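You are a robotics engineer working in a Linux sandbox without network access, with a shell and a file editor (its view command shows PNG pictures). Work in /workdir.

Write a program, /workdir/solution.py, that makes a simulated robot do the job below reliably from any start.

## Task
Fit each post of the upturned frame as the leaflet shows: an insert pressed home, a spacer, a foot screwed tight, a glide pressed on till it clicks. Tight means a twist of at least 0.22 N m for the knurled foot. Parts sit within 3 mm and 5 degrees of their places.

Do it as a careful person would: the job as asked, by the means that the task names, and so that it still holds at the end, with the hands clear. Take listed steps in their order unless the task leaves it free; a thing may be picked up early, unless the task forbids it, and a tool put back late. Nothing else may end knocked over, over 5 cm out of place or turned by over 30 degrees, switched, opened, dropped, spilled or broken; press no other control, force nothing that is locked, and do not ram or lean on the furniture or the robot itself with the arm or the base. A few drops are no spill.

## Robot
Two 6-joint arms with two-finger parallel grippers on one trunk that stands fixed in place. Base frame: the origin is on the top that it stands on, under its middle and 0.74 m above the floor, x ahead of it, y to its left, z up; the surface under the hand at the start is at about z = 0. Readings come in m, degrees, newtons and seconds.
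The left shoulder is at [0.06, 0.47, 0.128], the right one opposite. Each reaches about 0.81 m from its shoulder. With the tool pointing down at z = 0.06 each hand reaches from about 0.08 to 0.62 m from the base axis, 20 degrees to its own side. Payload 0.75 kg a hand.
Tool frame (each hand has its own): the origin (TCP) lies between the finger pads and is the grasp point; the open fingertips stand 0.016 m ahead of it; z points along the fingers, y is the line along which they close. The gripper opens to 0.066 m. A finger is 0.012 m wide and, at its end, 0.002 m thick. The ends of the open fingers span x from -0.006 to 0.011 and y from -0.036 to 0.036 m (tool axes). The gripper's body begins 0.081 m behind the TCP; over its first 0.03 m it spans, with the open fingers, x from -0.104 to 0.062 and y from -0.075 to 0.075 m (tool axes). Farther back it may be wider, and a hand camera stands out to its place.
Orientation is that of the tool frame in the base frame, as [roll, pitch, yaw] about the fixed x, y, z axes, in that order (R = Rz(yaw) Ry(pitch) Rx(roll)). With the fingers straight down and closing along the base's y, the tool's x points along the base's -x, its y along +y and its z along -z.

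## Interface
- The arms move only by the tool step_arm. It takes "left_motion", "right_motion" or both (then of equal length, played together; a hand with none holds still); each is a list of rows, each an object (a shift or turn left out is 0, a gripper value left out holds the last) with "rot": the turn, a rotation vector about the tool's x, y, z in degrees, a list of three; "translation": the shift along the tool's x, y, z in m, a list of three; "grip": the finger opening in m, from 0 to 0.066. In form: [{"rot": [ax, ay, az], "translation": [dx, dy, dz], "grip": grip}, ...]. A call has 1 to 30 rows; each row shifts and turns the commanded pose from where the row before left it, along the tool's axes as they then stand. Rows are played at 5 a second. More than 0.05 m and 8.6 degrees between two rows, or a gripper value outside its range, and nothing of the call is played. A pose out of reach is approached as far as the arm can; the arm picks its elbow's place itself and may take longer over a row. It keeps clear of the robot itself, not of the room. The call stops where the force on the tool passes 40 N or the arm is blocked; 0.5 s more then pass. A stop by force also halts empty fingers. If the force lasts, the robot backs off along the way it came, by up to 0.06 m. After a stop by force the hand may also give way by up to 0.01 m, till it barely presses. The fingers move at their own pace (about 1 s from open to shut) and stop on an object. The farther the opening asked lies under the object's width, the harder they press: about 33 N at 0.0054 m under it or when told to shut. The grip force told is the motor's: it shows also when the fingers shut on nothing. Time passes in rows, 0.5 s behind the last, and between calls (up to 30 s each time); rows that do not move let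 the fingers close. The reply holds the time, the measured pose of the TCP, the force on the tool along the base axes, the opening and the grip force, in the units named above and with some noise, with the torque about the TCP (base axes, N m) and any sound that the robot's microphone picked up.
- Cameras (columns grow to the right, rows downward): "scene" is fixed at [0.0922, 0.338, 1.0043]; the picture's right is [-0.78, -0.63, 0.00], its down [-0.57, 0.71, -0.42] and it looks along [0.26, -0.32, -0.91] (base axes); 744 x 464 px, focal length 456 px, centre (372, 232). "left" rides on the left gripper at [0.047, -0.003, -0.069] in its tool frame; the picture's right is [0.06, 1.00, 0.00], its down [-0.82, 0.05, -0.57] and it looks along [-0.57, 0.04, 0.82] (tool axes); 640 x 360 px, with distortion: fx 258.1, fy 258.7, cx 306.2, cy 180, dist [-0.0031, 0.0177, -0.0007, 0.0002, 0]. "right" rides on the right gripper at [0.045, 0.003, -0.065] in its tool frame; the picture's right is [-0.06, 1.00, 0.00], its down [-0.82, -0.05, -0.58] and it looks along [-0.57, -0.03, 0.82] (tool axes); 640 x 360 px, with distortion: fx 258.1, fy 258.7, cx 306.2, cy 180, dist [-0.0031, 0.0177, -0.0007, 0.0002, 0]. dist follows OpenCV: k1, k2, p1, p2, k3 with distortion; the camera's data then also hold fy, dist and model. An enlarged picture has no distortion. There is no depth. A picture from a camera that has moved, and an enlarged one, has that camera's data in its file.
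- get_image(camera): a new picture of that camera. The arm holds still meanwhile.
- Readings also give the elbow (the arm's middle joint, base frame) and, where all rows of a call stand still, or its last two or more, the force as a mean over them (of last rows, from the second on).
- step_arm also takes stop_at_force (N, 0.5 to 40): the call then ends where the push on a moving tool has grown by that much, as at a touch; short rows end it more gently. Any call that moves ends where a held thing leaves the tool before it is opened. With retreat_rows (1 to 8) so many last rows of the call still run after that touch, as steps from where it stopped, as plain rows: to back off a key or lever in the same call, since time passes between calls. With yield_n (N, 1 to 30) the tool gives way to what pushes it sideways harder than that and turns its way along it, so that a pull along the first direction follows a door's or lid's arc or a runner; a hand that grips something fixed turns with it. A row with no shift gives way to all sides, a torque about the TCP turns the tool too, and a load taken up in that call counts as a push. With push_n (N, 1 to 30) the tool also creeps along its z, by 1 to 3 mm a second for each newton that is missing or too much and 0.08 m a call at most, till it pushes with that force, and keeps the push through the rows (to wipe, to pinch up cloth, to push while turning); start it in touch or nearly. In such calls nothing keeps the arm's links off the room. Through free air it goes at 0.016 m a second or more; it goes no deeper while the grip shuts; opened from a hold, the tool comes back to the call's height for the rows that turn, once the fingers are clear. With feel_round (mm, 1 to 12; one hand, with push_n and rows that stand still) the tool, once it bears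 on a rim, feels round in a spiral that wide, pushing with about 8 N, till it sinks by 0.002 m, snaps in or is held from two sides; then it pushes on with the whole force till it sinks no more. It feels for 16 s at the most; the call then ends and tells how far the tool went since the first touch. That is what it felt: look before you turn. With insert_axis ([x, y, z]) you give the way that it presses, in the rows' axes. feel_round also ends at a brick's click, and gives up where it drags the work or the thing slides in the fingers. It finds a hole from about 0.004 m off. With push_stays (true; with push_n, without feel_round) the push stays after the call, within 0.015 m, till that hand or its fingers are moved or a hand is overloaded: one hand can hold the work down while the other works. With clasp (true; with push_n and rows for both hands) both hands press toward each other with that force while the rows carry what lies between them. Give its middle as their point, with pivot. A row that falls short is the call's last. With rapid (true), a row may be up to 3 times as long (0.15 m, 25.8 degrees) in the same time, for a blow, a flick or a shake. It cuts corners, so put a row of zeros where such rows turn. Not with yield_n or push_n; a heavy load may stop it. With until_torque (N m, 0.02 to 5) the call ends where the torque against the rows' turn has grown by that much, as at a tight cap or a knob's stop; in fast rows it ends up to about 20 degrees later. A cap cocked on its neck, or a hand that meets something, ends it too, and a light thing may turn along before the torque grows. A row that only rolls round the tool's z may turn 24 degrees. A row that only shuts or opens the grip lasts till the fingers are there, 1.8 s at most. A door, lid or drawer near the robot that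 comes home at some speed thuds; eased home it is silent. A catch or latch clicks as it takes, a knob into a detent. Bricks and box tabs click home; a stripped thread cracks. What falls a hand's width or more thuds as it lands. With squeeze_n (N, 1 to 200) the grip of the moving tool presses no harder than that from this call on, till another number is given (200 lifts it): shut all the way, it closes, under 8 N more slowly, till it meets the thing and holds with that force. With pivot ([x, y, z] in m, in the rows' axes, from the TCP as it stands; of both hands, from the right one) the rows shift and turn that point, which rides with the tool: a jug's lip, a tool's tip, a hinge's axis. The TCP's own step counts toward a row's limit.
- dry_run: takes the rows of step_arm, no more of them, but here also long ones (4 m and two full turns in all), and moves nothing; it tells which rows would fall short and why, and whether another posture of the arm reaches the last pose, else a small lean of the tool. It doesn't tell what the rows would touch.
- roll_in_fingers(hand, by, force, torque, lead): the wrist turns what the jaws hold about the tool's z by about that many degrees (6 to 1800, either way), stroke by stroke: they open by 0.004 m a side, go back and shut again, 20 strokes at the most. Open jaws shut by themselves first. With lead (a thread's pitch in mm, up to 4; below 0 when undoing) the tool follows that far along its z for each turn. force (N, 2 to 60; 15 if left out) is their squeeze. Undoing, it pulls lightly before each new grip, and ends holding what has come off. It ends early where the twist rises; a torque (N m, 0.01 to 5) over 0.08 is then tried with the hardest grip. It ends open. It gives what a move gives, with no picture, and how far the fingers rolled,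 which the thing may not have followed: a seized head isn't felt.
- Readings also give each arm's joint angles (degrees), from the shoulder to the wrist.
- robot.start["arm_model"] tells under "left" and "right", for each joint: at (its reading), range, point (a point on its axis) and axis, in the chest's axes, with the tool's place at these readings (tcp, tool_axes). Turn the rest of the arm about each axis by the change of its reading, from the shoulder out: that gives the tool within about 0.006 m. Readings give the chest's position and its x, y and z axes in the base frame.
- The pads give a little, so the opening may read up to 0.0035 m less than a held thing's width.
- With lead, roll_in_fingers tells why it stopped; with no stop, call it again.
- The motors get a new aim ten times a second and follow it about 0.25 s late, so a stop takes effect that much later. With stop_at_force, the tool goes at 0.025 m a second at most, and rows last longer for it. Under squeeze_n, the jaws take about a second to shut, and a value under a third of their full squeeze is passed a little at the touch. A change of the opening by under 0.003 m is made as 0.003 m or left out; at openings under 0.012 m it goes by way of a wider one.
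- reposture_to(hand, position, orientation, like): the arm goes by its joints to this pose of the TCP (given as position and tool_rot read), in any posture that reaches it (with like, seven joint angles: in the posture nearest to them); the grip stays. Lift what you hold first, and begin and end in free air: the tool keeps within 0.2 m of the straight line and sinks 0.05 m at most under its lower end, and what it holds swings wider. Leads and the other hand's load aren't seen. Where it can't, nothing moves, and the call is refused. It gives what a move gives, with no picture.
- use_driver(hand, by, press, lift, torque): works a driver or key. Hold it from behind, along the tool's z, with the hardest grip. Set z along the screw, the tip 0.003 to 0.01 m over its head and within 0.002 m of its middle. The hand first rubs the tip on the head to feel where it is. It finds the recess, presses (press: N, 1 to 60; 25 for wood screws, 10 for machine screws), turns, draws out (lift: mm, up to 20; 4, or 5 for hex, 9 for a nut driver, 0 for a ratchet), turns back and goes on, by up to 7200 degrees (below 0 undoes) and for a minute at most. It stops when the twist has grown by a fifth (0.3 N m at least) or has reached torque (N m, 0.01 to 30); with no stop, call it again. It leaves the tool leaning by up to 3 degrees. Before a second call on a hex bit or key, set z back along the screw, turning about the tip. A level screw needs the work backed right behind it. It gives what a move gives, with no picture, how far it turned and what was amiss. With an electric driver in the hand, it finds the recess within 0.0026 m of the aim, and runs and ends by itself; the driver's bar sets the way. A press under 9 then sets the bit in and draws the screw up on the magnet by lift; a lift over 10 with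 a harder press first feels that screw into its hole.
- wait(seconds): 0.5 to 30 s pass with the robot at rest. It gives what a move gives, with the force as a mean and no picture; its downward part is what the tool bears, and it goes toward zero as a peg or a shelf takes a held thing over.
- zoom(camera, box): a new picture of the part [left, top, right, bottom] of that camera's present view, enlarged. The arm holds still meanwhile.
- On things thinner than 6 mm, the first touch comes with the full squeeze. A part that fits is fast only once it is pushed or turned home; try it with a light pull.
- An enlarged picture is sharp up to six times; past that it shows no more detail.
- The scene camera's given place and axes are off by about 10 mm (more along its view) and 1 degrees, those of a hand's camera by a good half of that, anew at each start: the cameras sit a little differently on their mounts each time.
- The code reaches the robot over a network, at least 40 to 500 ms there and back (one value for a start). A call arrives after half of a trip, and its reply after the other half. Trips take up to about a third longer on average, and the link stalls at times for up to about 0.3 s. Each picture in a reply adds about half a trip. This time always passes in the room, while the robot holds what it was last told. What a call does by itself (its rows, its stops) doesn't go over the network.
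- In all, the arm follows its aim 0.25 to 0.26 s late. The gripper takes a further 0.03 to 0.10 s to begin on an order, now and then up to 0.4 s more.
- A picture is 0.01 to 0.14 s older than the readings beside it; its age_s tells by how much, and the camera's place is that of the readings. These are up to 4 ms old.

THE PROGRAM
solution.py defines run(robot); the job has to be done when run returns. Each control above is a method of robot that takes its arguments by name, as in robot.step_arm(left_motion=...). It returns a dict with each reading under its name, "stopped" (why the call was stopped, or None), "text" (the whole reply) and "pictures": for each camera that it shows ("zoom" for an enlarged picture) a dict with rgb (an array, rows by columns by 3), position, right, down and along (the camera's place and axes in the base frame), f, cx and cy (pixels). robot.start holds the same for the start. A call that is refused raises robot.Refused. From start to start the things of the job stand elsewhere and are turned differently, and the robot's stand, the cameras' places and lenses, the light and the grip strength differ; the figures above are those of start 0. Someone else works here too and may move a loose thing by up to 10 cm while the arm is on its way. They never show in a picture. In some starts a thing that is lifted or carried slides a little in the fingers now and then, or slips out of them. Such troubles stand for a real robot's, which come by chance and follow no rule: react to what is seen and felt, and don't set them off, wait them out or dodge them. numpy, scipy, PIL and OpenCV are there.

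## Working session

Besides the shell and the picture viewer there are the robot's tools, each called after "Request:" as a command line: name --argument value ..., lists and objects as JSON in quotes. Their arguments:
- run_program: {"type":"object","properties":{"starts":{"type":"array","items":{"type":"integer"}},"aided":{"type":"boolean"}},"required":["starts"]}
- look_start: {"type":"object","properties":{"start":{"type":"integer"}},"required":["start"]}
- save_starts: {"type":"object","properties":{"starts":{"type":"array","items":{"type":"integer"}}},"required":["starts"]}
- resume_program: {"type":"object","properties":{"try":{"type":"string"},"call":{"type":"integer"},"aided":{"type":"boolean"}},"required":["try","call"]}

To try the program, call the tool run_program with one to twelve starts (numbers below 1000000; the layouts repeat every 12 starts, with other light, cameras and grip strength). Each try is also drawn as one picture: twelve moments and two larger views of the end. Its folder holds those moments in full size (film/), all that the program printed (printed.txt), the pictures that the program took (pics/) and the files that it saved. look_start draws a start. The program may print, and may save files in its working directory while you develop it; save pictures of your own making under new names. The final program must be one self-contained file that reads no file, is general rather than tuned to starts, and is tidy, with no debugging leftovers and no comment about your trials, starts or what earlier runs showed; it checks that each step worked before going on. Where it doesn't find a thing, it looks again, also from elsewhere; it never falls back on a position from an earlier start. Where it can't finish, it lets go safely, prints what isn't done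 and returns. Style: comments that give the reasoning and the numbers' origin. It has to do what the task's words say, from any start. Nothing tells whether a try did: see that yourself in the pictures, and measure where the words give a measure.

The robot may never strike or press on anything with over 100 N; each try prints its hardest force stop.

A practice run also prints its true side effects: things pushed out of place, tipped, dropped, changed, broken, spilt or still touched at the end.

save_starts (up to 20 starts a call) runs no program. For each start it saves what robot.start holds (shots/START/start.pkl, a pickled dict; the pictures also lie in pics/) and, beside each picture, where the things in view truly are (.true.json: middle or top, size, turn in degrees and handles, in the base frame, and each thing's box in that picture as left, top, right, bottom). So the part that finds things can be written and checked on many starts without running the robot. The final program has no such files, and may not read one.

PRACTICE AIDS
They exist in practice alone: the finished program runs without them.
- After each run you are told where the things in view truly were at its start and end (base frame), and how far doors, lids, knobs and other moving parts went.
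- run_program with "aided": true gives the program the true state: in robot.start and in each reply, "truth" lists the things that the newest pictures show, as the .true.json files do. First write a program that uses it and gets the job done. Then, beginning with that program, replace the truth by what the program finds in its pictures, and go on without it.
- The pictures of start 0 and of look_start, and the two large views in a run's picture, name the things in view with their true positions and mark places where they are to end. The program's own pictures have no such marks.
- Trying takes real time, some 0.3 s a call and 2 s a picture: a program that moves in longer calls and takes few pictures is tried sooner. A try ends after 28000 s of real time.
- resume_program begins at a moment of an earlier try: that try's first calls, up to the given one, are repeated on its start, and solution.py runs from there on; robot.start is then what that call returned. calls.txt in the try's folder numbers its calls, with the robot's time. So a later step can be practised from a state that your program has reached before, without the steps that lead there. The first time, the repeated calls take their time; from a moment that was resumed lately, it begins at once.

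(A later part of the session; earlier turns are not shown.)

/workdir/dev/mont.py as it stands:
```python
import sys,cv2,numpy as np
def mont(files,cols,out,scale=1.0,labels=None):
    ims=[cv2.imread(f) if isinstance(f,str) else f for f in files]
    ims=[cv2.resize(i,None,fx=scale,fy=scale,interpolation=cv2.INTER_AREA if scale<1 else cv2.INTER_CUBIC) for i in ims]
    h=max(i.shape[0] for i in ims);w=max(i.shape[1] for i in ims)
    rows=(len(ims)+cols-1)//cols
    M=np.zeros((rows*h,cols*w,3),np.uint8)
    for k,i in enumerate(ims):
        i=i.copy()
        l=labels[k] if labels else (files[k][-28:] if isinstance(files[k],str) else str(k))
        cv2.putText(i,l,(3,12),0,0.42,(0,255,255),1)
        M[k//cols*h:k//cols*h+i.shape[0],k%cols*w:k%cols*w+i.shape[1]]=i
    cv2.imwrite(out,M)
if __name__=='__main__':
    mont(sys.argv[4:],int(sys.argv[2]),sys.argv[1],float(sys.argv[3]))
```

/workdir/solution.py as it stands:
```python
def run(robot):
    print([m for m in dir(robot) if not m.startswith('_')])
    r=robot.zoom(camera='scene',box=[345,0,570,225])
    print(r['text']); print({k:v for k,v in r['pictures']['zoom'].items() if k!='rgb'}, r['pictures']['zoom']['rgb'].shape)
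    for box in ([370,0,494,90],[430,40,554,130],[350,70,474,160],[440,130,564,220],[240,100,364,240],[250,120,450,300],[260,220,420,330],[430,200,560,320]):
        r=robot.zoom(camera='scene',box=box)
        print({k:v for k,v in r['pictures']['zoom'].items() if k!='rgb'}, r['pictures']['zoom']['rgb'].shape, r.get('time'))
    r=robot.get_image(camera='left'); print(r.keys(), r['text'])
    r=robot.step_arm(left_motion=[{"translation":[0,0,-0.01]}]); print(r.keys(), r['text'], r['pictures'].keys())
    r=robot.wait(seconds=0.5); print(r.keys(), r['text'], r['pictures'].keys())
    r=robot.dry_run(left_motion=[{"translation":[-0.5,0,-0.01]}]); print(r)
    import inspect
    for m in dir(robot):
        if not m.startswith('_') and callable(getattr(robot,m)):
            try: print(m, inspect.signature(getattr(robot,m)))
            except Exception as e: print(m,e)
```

Request:
run_program --starts '[4]' --aided true

```text
start 4: the program ran to its end; ended at 4 s after 13 calls; force stops 0; side effects: none; picture: runs/002_start4/film.png
truly, at the start (base frame, m): upturned stool frame middle [0.312, 0.229, 0.06], turned -89.0 degrees; brass spacer middle [0.554, 0.518, 0.006], turned -83.0 degrees; brass spacer middle [0.435, 0.508, 0.006], turned 111.0 degrees; brass spacer middle [0.327, 0.439, 0.006], turned -56.0 degrees; brass spacer middle [0.234, 0.477, 0.006], turned 116.0 degrees; push-in insert middle [0.457, 0.56, 0.015], turned 176.0 degrees; knurled foot middle [0.466, 0.15, 0.02], turned 10.0 degrees; rubber glide middle [0.137, -0.076, 0.006], turned 177.0 degrees; push-in insert middle [0.476, 0.391, 0.015], turned 142.0 degrees; knurled foot middle [0.218, 0.026, 0.02], turned -7.0 degrees; rubber glide middle [0.539, -0.054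, 0.006], turned -140.0 degrees; push-in insert middle [0.171, 0.323, 0.015], turned -35.0 degrees; knurled foot middle [0.138, 0.219, 0.02], turned 114.0 degrees; rubber glide middle [0.464, 0.286, 0.006], turned 43.0 degrees; push-in insert middle [0.243, 0.424, 0.015], turned -175.0 degrees; knurled foot middle [0.441, 0.027, 0.02], turned 150.0 degrees
truly, at the end (base frame, m): upturned stool frame middle [0.312, 0.229, 0.06], turned -89.0 degrees; brass spacer middle [0.554, 0.518, 0.006], turned -83.0 degrees; brass spacer middle [0.435, 0.508, 0.006], turned 111.0 degrees; brass spacer middle [0.327, 0.439, 0.006], turned -56.0 degrees; brass spacer middle [0.234, 0.477, 0.006], turned 116.0 degrees; push-in insert middle [0.457, 0.56, 0.015], turned 176.0 degrees; knurled foot middle [0.466, 0.15, 0.02], turned 10.0 degrees; rubber glide middle [0.137, -0.076, 0.006], turned 177.0 degrees; push-in insert middle [0.476, 0.391, 0.015], turned 142.0 degrees; knurled foot middle [0.218, 0.026, 0.02], turned -7.0 degrees; rubber glide middle [0.539, -0.054, 0.006], turned -140.0 degrees; push-in insert middle [0.171, 0.323, 0.015], turned -35.0 degrees; knurled foot middle [0.138, 0.219, 0.02], turned 114.0 degrees; rubber glide middle [0.464, 0.286, 0.006], turned 43.0 degrees; push-in insert middle [0.243, 0.424, 0.015], turned -175.0 degrees; knurled foot middle [0.441, 0.027, 0.02], turned 150.0 degrees
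end (1 is at the shoulder); short by 0.351 m and 0.0 degrees; no clear posture reaches the last pose from here)', 'truth': [{'name': 'upturned stool frame', 'centre': [0.312, 0.229, 0.06], 'size': [0.288, 0.188, 0.12], 'yaw': -89.0, 'tilt': 0, 'foot_top_z': [0.0, 0.12]}, {'name': 'brass spacer', 'centre': [0.554, 0.518, 0.006], 'size': [0.026, 0.026, 0.012], 'yaw': -83.0, 'tilt': 0, 'foot_top_z': [0.0, 0.012]}, {'name': 'brass spacer', 'centre': [0.435, 0.508, 0.006], 'size': [0.026, 0.026, 0.012], 'yaw': 111.0, 'tilt': 0, 'foot_top_z': [0.0, 0.012]}, {'name': 'brass spacer', 'centre': [0.327, 0.439, 0.006], 'size': [0.026, 0.026, 0.012], 'yaw': -56.0, 'tilt': 0, 'foot_top_z': [0.0, 0.012]}, {'name': 'brass spacer', 'centre': [0.234, 0.477, 0.006], 'size': [0.026, 0.026, 0.012], 'yaw': 116.0, 'tilt': 0, 'foot_top_z': [0.0, 0.012]}, {'name': 'push-in insert', 'centre': [0.457, 0.56, 0.015], 'size': [0.038, 0.038, 0.029], 'yaw': 176.0, 'tilt': 0, 'foot_top_z': [0.0, 0.029]}, {'name': 'knurled foot', 'centre': [0.466, 0.15, 0.02], 'size': [0.042, 0.042, 0.04], 'yaw': 10.0, 'tilt': 0, 'foot_top_z': [0.0, 0.04]}, {'name': 'rubber glide', 'centre': [0.137, -0.076, 0.006], 'size': [0.039, 0.039, 0.012], 'yaw': 177.0, 'tilt': 0, 'foot_top_z': [0.0, 0.012]}, {'name': 'push-in insert', 'centre': [0.476, 0.391, 0.015], 'size': [0.038, 0.038, 0.029], 'yaw': 142.0, 'tilt': 0, 'foot_top_z': [0.0, 0.029]}, {'name': 'knurled foot', 'centre': [0.218, 0.026, 0.02], 'size': [0.042, 0.042, 0.04], 'yaw': -7.0, 'tilt': 0, 'foot_top_z': [0.0, 0.04]}, {'name': 'rubber glide', 'centre': [0.539, -0.054, 0.006], 'size': [0.039, 0.039, 0.012], 'yaw': -140.0, 'tilt': 0, 'foot_top_z': [0.0, 0.012]}, {'name': 'push-in insert', 'centre': [0.171, 0.323, 0.015], 'size': [0.038, 0.038, 0.029], 'yaw': -35.0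, 'tilt': 0, 'foot_top_z': [0.0, 0.029]}, {'name': 'knurled foot', 'centre': [0.138, 0.219, 0.02], 'size': [0.042, 0.042, 0.04], 'yaw': 114.0, 'tilt': 0, 'foot_top_z': [0.0, 0.04]}, {'name': 'rubber glide', 'centre': [0.464, 0.286, 0.006], 'size': [0.039, 0.039, 0.012], 'yaw': 43.0, 'tilt': 0, 'foot_top_z': [0.0, 0.012]}, {'name': 'push-in insert', 'centre': [0.243, 0.424, 0.015], 'size': [0.038, 0.038, 0.029], 'yaw': -175.0, 'tilt': 0, 'foot_top_z': [0.0, 0.029]}, {'name': 'knurled foot', 'centre': [0.441, 0.027, 0.02], 'size': [0.042, 0.042, 0.04], 'yaw': 150.0, 'tilt': 0, 'foot_top_z': [0.0, 0.04]}], 'pictures': {}}
Refused no signature found for builtin type <class '__main__.Refused'>
```

```bash
cd /workdir; ls -R runs | head -60; cut -c1-600 runs/002_start4/printed.txt; cat runs/002_start4/calls.txt
```

```text
runs:
002_start4

runs/002_start4:
calls.txt
film
film.png
pics
printed.txt
solution.py

runs/002_start4/film:
00_0s.png
01_0s.png
02_0s.png
03_0s.png
04_0s.png
05_0s.png
06_4s.png
07_4s.png
08_4s.png
09_4s.png
10_4s.png
11_4s.png

runs/002_start4/pics:
000_left.json
000_left.png
000_right.json
000_right.png
000_scene.json
000_scene.png
001_zoom.json
001_zoom.png
002_zoom.json
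002_zoom.png
003_zoom.json
003_zoom.png
004_zoom.json
004_zoom.png
005_zoom.json
005_zoom.png
006_zoom.json
006_zoom.png
007_zoom.json
007_zoom.png
008_zoom.json
008_zoom.png
009_zoom.json
009_zoom.png
010_left.json
010_left.png
['Refused', 'start']
2.06 times; it has an f, cx and cy of its own
{'position': array([-0.2546, -0.3865,  1.0187]), 'right': array([ 0.69  , -0.7238,  0.    ]), 'down': array([-0.556 , -0.5301, -0.6402]), 'along': array([ 0.4634,  0.4418, -0.7682]), 'f': 1314.5, 'cx': 195.7, 'cy': 478.4, 'age_s': 0.043} (464, 744, 3)
{'position': array([-0.2546, -0.3865,  1.0187]), 'right': array([ 0.69  , -0.7238,  0.    ]), 'down': array([-0.556 , -0.5301, -0.6402]), 'along': array([ 0.4634,  0.4418, -0.7682]), 'f': 3286.2, 'cx': 62.7, 'cy': 1196.1, 'age_s': 0.033} (464, 744, 3) None
{'position': array([-0.2546, -0.3865,  1.0187]), 'right': array([ 0.69  , -0.7238,  0.    ]), 'down': array([-0.556 , -0.5301, -0.6402]), 'along': array([ 0.4634,  0.4418, -0.7682]), 'f': 3286.2, 'cx': -246.7, 'cy': 989.9, 'age_s': 0.047} (464, 744, 3) None
{'position': array([-0.2546, -0.3865,  1.0187]), 'right': array([ 0.69  , -0.7238,  0.    ]), 'down': array([-0.556 , -0.5301, -0.6402]), 'along': array([ 0.4634,  0.4418, -0.7682]), 'f': 3286.2, 'cx': 165.8, 'cy': 835.2, 'age_s': 0.028} (464, 744, 3) None
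{'position': array([-0.2546, -0.3865,  1.0187]), 'right': array([ 0.69  , -0.7238,  0.    ]), 'down': array([-0.556 , -0.5301, -0.6402]), 'along': array([ 0.4634,  0.4418, -0.7682]), 'f': 3286.2, 'cx': -298.2, 'cy': 525.9, 'age_s': 0.049} (464, 744, 3) None
{'position': array([-0.2546, -0.3865,  1.0187]), 'right': array([ 0.69  , -0.7238,  0.    ]), 'down': array([-0.556 , -0.5301, -0.6402]), 'along': array([ 0.4634,  0.4418, -0.7682]), 'f': 2112.6, 'cx': 604.0, 'cy': 437.5, 'age_s': 0.049} (464, 744, 3) None
{'position': array([-0.2546, -0.3865,  1.0187]), 'right': array([ 0.69  , -0.7238,  0.    ]), 'down': array([-0.556 , -0.5301, -0.6402]), 'along': array([ 0.4634,  0.4418, -0.7682]), 'f': 1643.1, 'cx': 428.7, 'cy': 288.7, 'age_s': 0.03} (464, 744, 3) None
{'position': array([-0.2546, -0.3865,  1.0187]), 'right': array([ 0.69  , -0.7238,  0.    ]), 'down': array([-0.556 , -0.5301, -0.6402]), 'along': array([ 0.4634,  0.4418, -0.7682]), 'f': 2688.7, 'cx': 507.0, 'cy': 50.6, 'age_s': 0.024} (464, 744, 3) None
{'position': array([-0.2546, -0.3865,  1.0187]), 'right': array([ 0.69  , -0.7238,  0.    ]), 'down': array([-0.556 , -0.5301, -0.6402]), 'along': array([ 0.4634,  0.4418, -0.7682]), 'f': 2464.7, 'cx': -103.6, 'cy': 123.7, 'age_s': 0.024} (464, 744, 3) None
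dict_keys(['stopped', 'text', 'taken', 'truth', 'pictures']) taken
dict_keys(['stopped', 'text', 'time', 'left_position', 'left_tool_rot', 'left_ft_force', 'left_torque', 'left_grip_width', 'left_finger_force', 'left_joint angles', 'left_elbow', 'right_position', 'right_tool_rot', 'right_ft_force', 'right_torque', 'right_grip_width', 'right_finger_force', 'right_joint angles', 'right_elbow', "left joints allow a turn about the tool's z of", 'chest position', 'chest axes', 'truth', 'pictures']) time: 2.7
left_position: [0.3765, 0.43, 0.3031]
left_tool_rot: [-180.0, -1.2, 180.0]
left_ft_force: [-2.2, 0.8, -1.4]
left_torque: [0.03, -0.02, 0.0]
left_grip_width: 0.066
left_finger_force: 0.1
left_joint angles: [7.1, -5.3, 0.0, 81.8, 0.1, 104.8, 7.0]
left_elbow: [0.0908, 0.4658, 0.4321]
right_position: [0.3946, -0.4691, 0.2018]
right_tool_rot: [-179.9, -1.2, -179.5]
right_ft_force: [0.0, -0.7, -0.3]
right_torque: [0.0, -0.03, 0.05]
right_grip_width: 0.066
right_finger_force: 0.1
right_joint angles: [0.2, -3.7, 0.0, 99.3, -0.1, 85.6, -0.3]
right_elbow: [0.1001, -0.4702, 0.4308]
left joints allow a turn about the tool's z of: [180.0, -160.0]
chest position: [-0.0001, -0.0002, 0.1283]
chest axes: [[1.0, 0.0, 0.0], [0.0, 1.0, 0.0], [0.0, 0.0, 1.0]] dict_keys([])
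dict_keys(['stopped', 'text', 'time', 'left_position', 'left_tool_rot', 'left_ft_force', 'left_mean force', 'left_torque', 'left_grip_width', 'left_finger_force', 'left_joint angles', 'left_elbow', 'right_position', 'right_tool_rot', 'right_ft_force', 'right_mean force', 'right_torque', 'right_grip_width', 'right_finger_force', 'right_joint angles', 'right_elbow', 'chest position', 'chest axes', 'truth', 'pictures']) time: 3.8
left_position: [0.3764, 0.4301, 0.3036]
left_tool_rot: [-180.0, -1.2, 180.0]
left_ft_force: [-2.3, 0.1, -1.5]
left_mean force: [-1.98, 0.07, -1.87]
left_torque: [0.0, 0.01, 0.03]
left_grip_width: 0.066
left_finger_force: 0.0
left_joint angles: [7.1, -5.3, 0.0, 81.7, 0.1, 104.9, 7.0]
left_elbow: [0.0908, 0.4658, 0.4321]
right_position: [0.3946, -0.4691, 0.2018]
right_tool_rot: [-179.9, -1.2, -179.5]
right_ft_force: [0.8, 0.7, -0.1]
right_mean force: [-0.04, -0.35, -0.02]
right_torque: [0.02, 0.0, 0.04]
right_grip_width: 0.066
right_finger_force: 0.1
right_joint angles: [0.3, -3.7, 0.0, 99.3, -0.1, 85.6, -0.3]
right_elbow: [0.1001, -0.4702, 0.4308]
chest position: [-0.0001, -0.0002, 0.1283]
chest axes: [[1.0, 0.0, 0.0], [0.0, 1.0, 0.0], [0.0, 0.0, 1.0]] dict_keys([])
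{'stopped': None, 'text': 'left hand would fall short: row 1 (row 1: joint 5 at its end (1 is at the shoulder); short by 0.351 m and 0.0 degrees; no clear posture reaches the last pose from here)', 'left hand would fall short': 'row 1 (row 1: joint 5 at its end (1 is at the shoulder); short by 0.351 m and 0.0 degrees; no clear posture reaches the last pose from here)', 'truth': [{'name': 'upturned stool frame', 'centre': [0.312, 0.229, 0.06], 'size': [0.288, 0.188, 0.12], 'yaw': -89.0, 'tilt': 0, 'foot_top_z': [0.0, 0.12]}, {'name': 'brass spacer', 'centre': [0.554, 0.518, 0.006], 'size': [0.0
Refused no signature found for builtin type <class '__main__.Refused'>
1 0.1 s zoom
2 0.3 s zoom
3 0.5 s zoom
4 0.6 s zoom
5 0.9 s zoom
6 1.1 s zoom
7 1.2 s zoom
8 1.4 s zoom
9 1.6 s zoom
10 1.8 s get_image
11 2.7 s step_arm
12 3.8 s wait
13 3.9 s dry_run
```

```bash
cd /workdir; python3 dev/mont.py dev/a.png 2 1 runs/002_start4/pics/00{2,3,4,5,6,7,8,9}_zoom.png
```

```text
(no output)
```

View /workdir/dev/a.png

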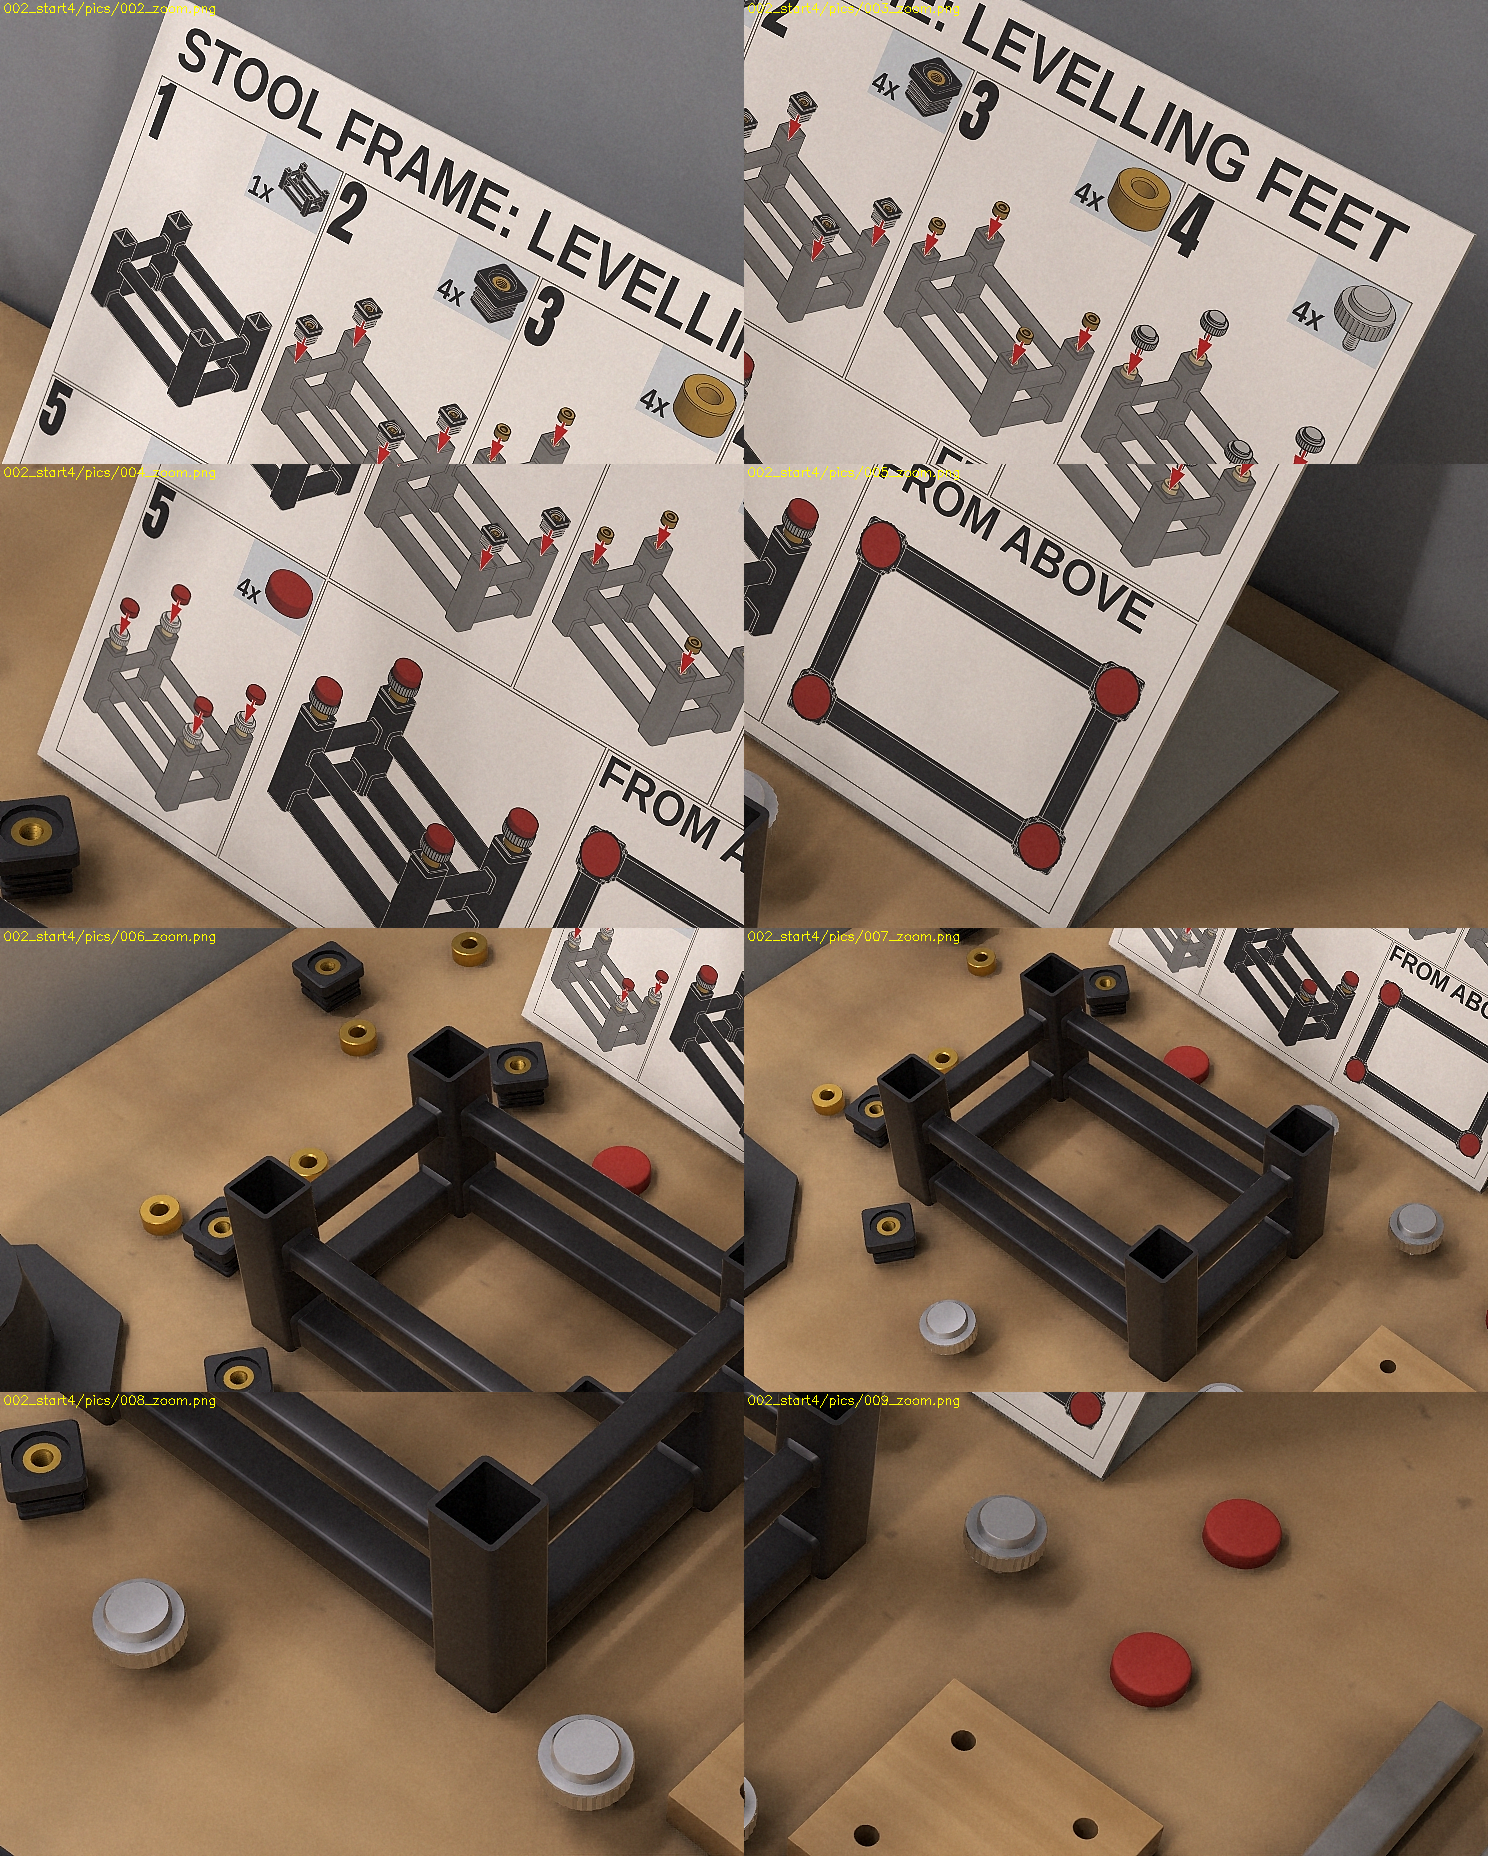

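View /workdir/runs/002_start4/film.png

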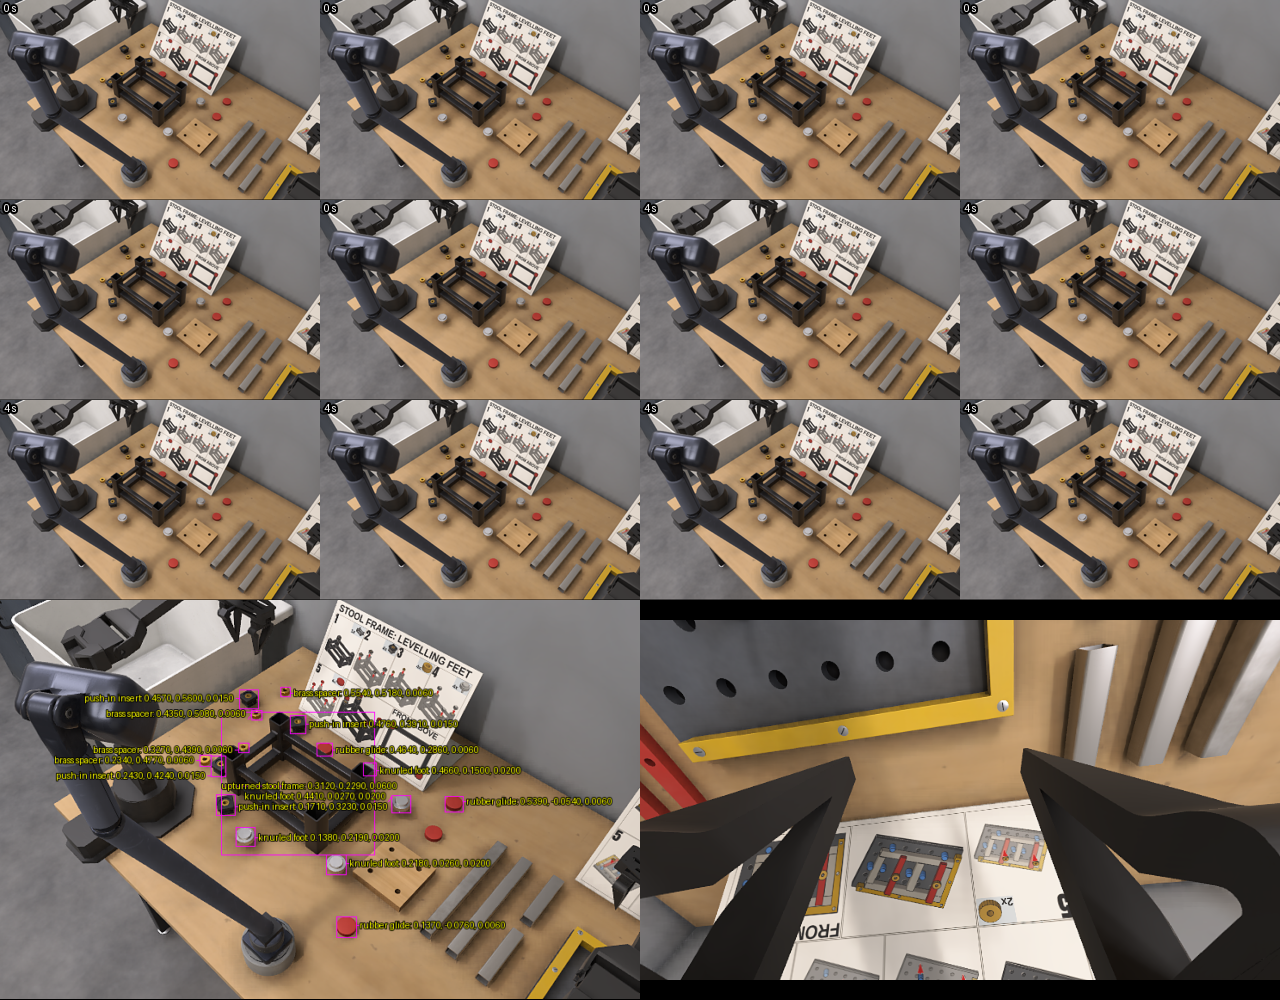

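```bash
cd /workdir; cat > dev/base.py <<'E'
import numpy as np, pickle, os, time
from scipy.spatial.transform import Rotation as Rot
np.set_printoptions(precision=4,suppress=True,linewidth=160)
def rv(v): return Rot.from_rotvec(v).as_matrix()
def logr(R): return Rot.from_matrix(R).as_rotvec()
def rpy(a): return Rot.from_euler('xyz',a,degrees=True).as_matrix()
def toolR(az,tilt=0.):
    """az: heading (deg) of tool -x when vertical; tilt outward along az"""
    return rv([0,0,np.radians(az)])@rv([0,-np.radians(tilt),0])@np.diag([-1.,1,-1])
class Dev:
    def __init__(s,robot):
        s.r=robot; s.last=robot.start; s.log=[]; s.truth=robot.start.get('truth'); s.n=0
        s.log.append(('start',{},{k:v for k,v in robot.start.items() if k!='pictures'}))
    def call(s,name,**kw):
        r=getattr(s.r,name)(**kw); s.n+=1
        if 'left_position' in r: s.last=r
        if r.get('truth'): s.truth=r['truth']
        rec={k:v for k,v in r.items() if k!='pictures'}
        rec['pictures']={c:{a:b for a,b in p.items() if a!='rgb'} for c,p in r.get('pictures',{}).items()}
        s.log.append((name,kw,rec))
        return r
    def save(s): pickle.dump(s.log,open('log.pkl','wb'))
    def pose(s,h): return np.array(s.last[h+'_position']),rpy(s.last[h+'_tool_rot'])
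    def rows(s,p0,R0,p1,R1,v=0.03,w=6,grip=None,n=None):
        d=logr(R0.T@R1); n=n or int(max(1,np.ceil(np.linalg.norm(p1-p0)/v),np.ceil(np.degrees(np.linalg.norm(d))/w)))
        out=[]
        for k in range(n):
            Rk=R0@rv(d*k/n)
            row={'translation':(Rk.T@(p1-p0)/n).tolist(),'rot':np.degrees(d/n).tolist()}
            if grip is not None: row['grip']=grip
            out.append(row)
        return out
    def move(s,h,p,R,v=0.03,w=6,grip=None,**kw):
        p0,R0=s.pose(h); rows=s.rows(p0,R0,np.array(p,float),R,v,w,grip)
        for i in range(0,len(rows),30): r=s.call('step_arm',**{h+'_motion':rows[i:i+30]},**kw)
        return r
    def err(s,h,p,R):
        p0,R0=s.pose(h); return (p0-p)*1000,np.degrees(logr(R0@R.T))
    def show(s,h,tag=''):
        l=s.last; print(tag,s.n,'t',l['time'],l[h+'_position'],l[h+'_tool_rot'],'F',l[h+'_ft_force'],'T',l[h+'_torque'],'g',l[h+'_grip_width'],l[h+'_finger_force'],'q',l[h+'_joint angles'],l['stopped'] or '')
E
cat > dev/e1.py <<'E'
def run(robot):
    print(os.getcwd(), os.path.exists('/workdir/dev'), os.cpu_count())
    t0=time.time()
    d=Dev(robot); h='left'
    d.show(h)
    for i in range(3):
        d.call('step_arm',left_motion=[{}]); d.show(h,'zero')
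    for ax in range(3):
        for sg in (1,-1):
            for i in range(8):
                t=[0,0,0]; t[ax]=0.001*sg
                d.call('step_arm',left_motion=[{'translation':t}]); d.show(h,f'ax{ax} {sg}')
    print('real',time.time()-t0)
    for p,az,t in [((0.3,0.3,0.25),0,0),((0.3,0.2,0.2),-45,0),((0.4,0.05,0.22),-45,25),((0.25,0.45,0.1),0,0)]:
        for i in range(4):
            d.move(h,p,toolR(az,t)); print(d.err(h,p,toolR(az,t))); d.show(h)
        d.call('wait',seconds=2); d.show(h,'wait')
    print('real',time.time()-t0)
    d.save()
E
cat dev/base.py dev/e1.py > solution.py
```

```text
(no output)
```

Request:
run_program --starts '[4]'

```text
start 4: the program ran to its end; ended at 72 s after 71 calls; force stops 0; side effects: none; picture: runs/003_start4/film.png
truly, at the start (base frame, m): upturned stool frame middle [0.312, 0.229, 0.06], turned -89.0 degrees; brass spacer middle [0.554, 0.518, 0.006], turned -83.0 degrees; brass spacer middle [0.435, 0.508, 0.006], turned 111.0 degrees; brass spacer middle [0.327, 0.439, 0.006], turned -56.0 degrees; brass spacer middle [0.234, 0.477, 0.006], turned 116.0 degrees; push-in insert middle [0.457, 0.56, 0.015], turned 176.0 degrees; knurled foot middle [0.466, 0.15, 0.02], turned 10.0 degrees; rubber glide middle [0.137, -0.076, 0.006], turned 177.0 degrees; push-in insert middle [0.476, 0.391, 0.015], turned 142.0 degrees; knurled foot middle [0.218, 0.026, 0.02], turned -7.0 degrees; rubber glide middle [0.539, -0.054, 0.006], turned -140.0 degrees; push-in insert middle [0.171, 0.323, 0.015], turned -35.0 degrees; knurled foot middle [0.138, 0.219, 0.02], turned 114.0 degrees; rubber glide middle [0.464, 0.286, 0.006], turned 43.0 degrees; push-in insert middle [0.243, 0.424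, 0.015], turned -175.0 degrees; knurled foot middle [0.441, 0.027, 0.02], turned 150.0 degrees
truly, at the end (base frame, m): upturned stool frame middle [0.311, 0.231, 0.06], turned -88.0 degrees; brass spacer middle [0.554, 0.518, 0.006], turned -83.0 degrees; brass spacer middle [0.435, 0.508, 0.006], turned 111.0 degrees; brass spacer middle [0.327, 0.439, 0.006], turned -56.0 degrees; brass spacer middle [0.234, 0.477, 0.006], turned 116.0 degrees; push-in insert middle [0.457, 0.56, 0.015], turned 176.0 degrees; knurled foot middle [0.466, 0.15, 0.02], turned 10.0 degrees; rubber glide middle [0.137, -0.076, 0.006], turned 177.0 degrees; push-in insert middle [0.476, 0.391, 0.015], turned 142.0 degrees; knurled foot middle [0.218, 0.026, 0.02], turned -7.0 degrees; rubber glide middle [0.539, -0.054, 0.006], turned -140.0 degrees; push-in insert middle [0.171, 0.323, 0.015], turned -35.0 degrees; knurled foot middle [0.138, 0.219, 0.02], turned 114.0 degrees; rubber glide middle [0.464, 0.286, 0.006], turned 43.0 degrees; push-in insert middle [0.243, 0.424, 0.015], turned -175.0 degrees; knurled foot middle [0.441, 0.027, 0.02], turned 150.0 degrees
, 0.03] g 0.066 0.1 q [48.6, 0.8, 0.0, 94.3, 0.0, 84.8, 3.1] 
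(array([ 1. , -2.1,  1.2]), array([-0.2129, -0.2114, -0.4   ]))
 60 t 53.7 [0.301, 0.1979, 0.2012] [180.0, 0.3, 134.6] F [0.0, -1.3, 0.3] T [0.0, 0.02, 0.0] g 0.066 0.0 q [48.5, 0.8, 0.0, 94.3, 0.0, 84.7, 3.0] 
wait 61 t 56.4 [0.3011, 0.1981, 0.201] [180.0, 0.3, 134.6] F [0.0, -0.6, 0.8] T [0.04, 0.05, 0.01] g 0.066 0.0 q [48.4, 0.8, 0.0, 94.3, 0.0, 84.7, 3.0] 
(array([ 5.6,  7.2, -5.4]), array([0.574 , 0.8388, 0.517 ]))
 62 t 58.2 [0.4056, 0.0572, 0.2146] [-179.8, 24.0, 135.6] F [-1.4, 1.6, -2.0] T [0.03, 0.05, -0.01] g 0.066 0.1 q [51.0, 19.8, 0.0, 68.8, -2.7, 67.5, 7.0] 
(array([-1.3, -1.8, -3.1]), array([ 0.3406,  0.0832, -0.116 ]))
 63 t 59.0 [0.3987, 0.0482, 0.2169] [179.8, 24.7, 134.8] F [-0.5, 1.4, -1.2] T [0.04, 0.0, 0.0] g 0.066 0.1 q [52.4, 19.9, 0.0, 68.4, -3.5, 67.2, 7.9] 
(array([-1.3, -1.7, -1.8]), array([ 0.2697,  0.0127, -0.1158]))
 64 t 60.0 [0.3987, 0.0483, 0.2182] [179.8, 24.8, 134.8] F [-0.8, 0.6, -0.8] T [0.04, 0.0, 0.0] g 0.066 0.2 q [52.4, 19.9, 0.0, 68.2, -3.5, 67.4, 7.9] 
(array([-1.4, -3.1, -1.3]), array([-0.064 ,  0.0641, -0.1423]))
 65 t 60.8 [0.3986, 0.0469, 0.2187] [-179.9, 25.0, 134.9] F [0.1, -1.3, -0.7] T [-0.01, 0.01, 0.07] g 0.066 0.0 q [52.4, 19.9, 0.0, 68.2, -3.3, 67.1, 7.9] 
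wait 66 t 63.5 [0.3987, 0.047, 0.2191] [-179.9, 25.1, 134.9] F [1.5, -1.8, 0.7] T [0.02, 0.01, 0.04] g 0.066 0.1 q [52.4, 19.9, 0.0, 68.2, -3.3, 67.1, 7.9] 
(array([ 2.1, -5.9, -1.9]), array([-1.7965, -0.8078,  0.4874]))
 67 t 67.1 [0.2521, 0.4441, 0.0981] [-178.2, 0.8, -179.5] F [1.7, -0.6, 0.2] T [0.0, -0.02, 0.06] g 0.066 0.1 q [5.9, -26.9, 0.0, 141.5, 1.9, 64.4, 5.6] 
(array([-3.3,  0.5, -1. ]), array([-0.099 ,  0.4003, -0.2996]))
 68 t 67.9 [0.2467, 0.4505, 0.099] [-179.9, -0.4, 179.7] F [0.6, -0.9, -0.9] T [-0.04, -0.06, 0.05] g 0.066 0.1 q [5.8, -27.3, 0.0, 141.5, 0.2, 66.2, 5.3] 
(array([-3.3,  1.3, -0.7]), array([ 0.0007,  0.4   , -0.2   ]))
 69 t 68.7 [0.2467, 0.4513, 0.0993] [-180.0, -0.4, 179.8] F [-0.5, -0.4, -1.3] T [-0.03, 0.03, -0.03] g 0.066 0.0 q [5.6, -27.3, 0.0, 141.5, 0.1, 66.3, 5.3] 
(array([-0.3,  1.5,  1.3]), array([0. , 0. , 0.1]))
 70 t 69.5 [0.2497, 0.4515, 0.1013] [180.0, 0.0, -179.9] F [-1.5, 0.9, -0.9] T [0.0, 0.01, 0.0] g 0.066 0.0 q [5.6, -27.1, 0.0, 140.9, 0.0, 66.2, 5.7] 
wait 71 t 72.1 [0.2501, 0.4515, 0.1016] [180.0, 0.1, -179.8] F [-0.2, 0.0, -1.3] T [-0.01, 0.03, -0.02] g 0.066 0.1 q [5.6, -27.1, 0.0, 140.8, 0.0, 66.2, 5.8] 
real 51.280675649642944
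```

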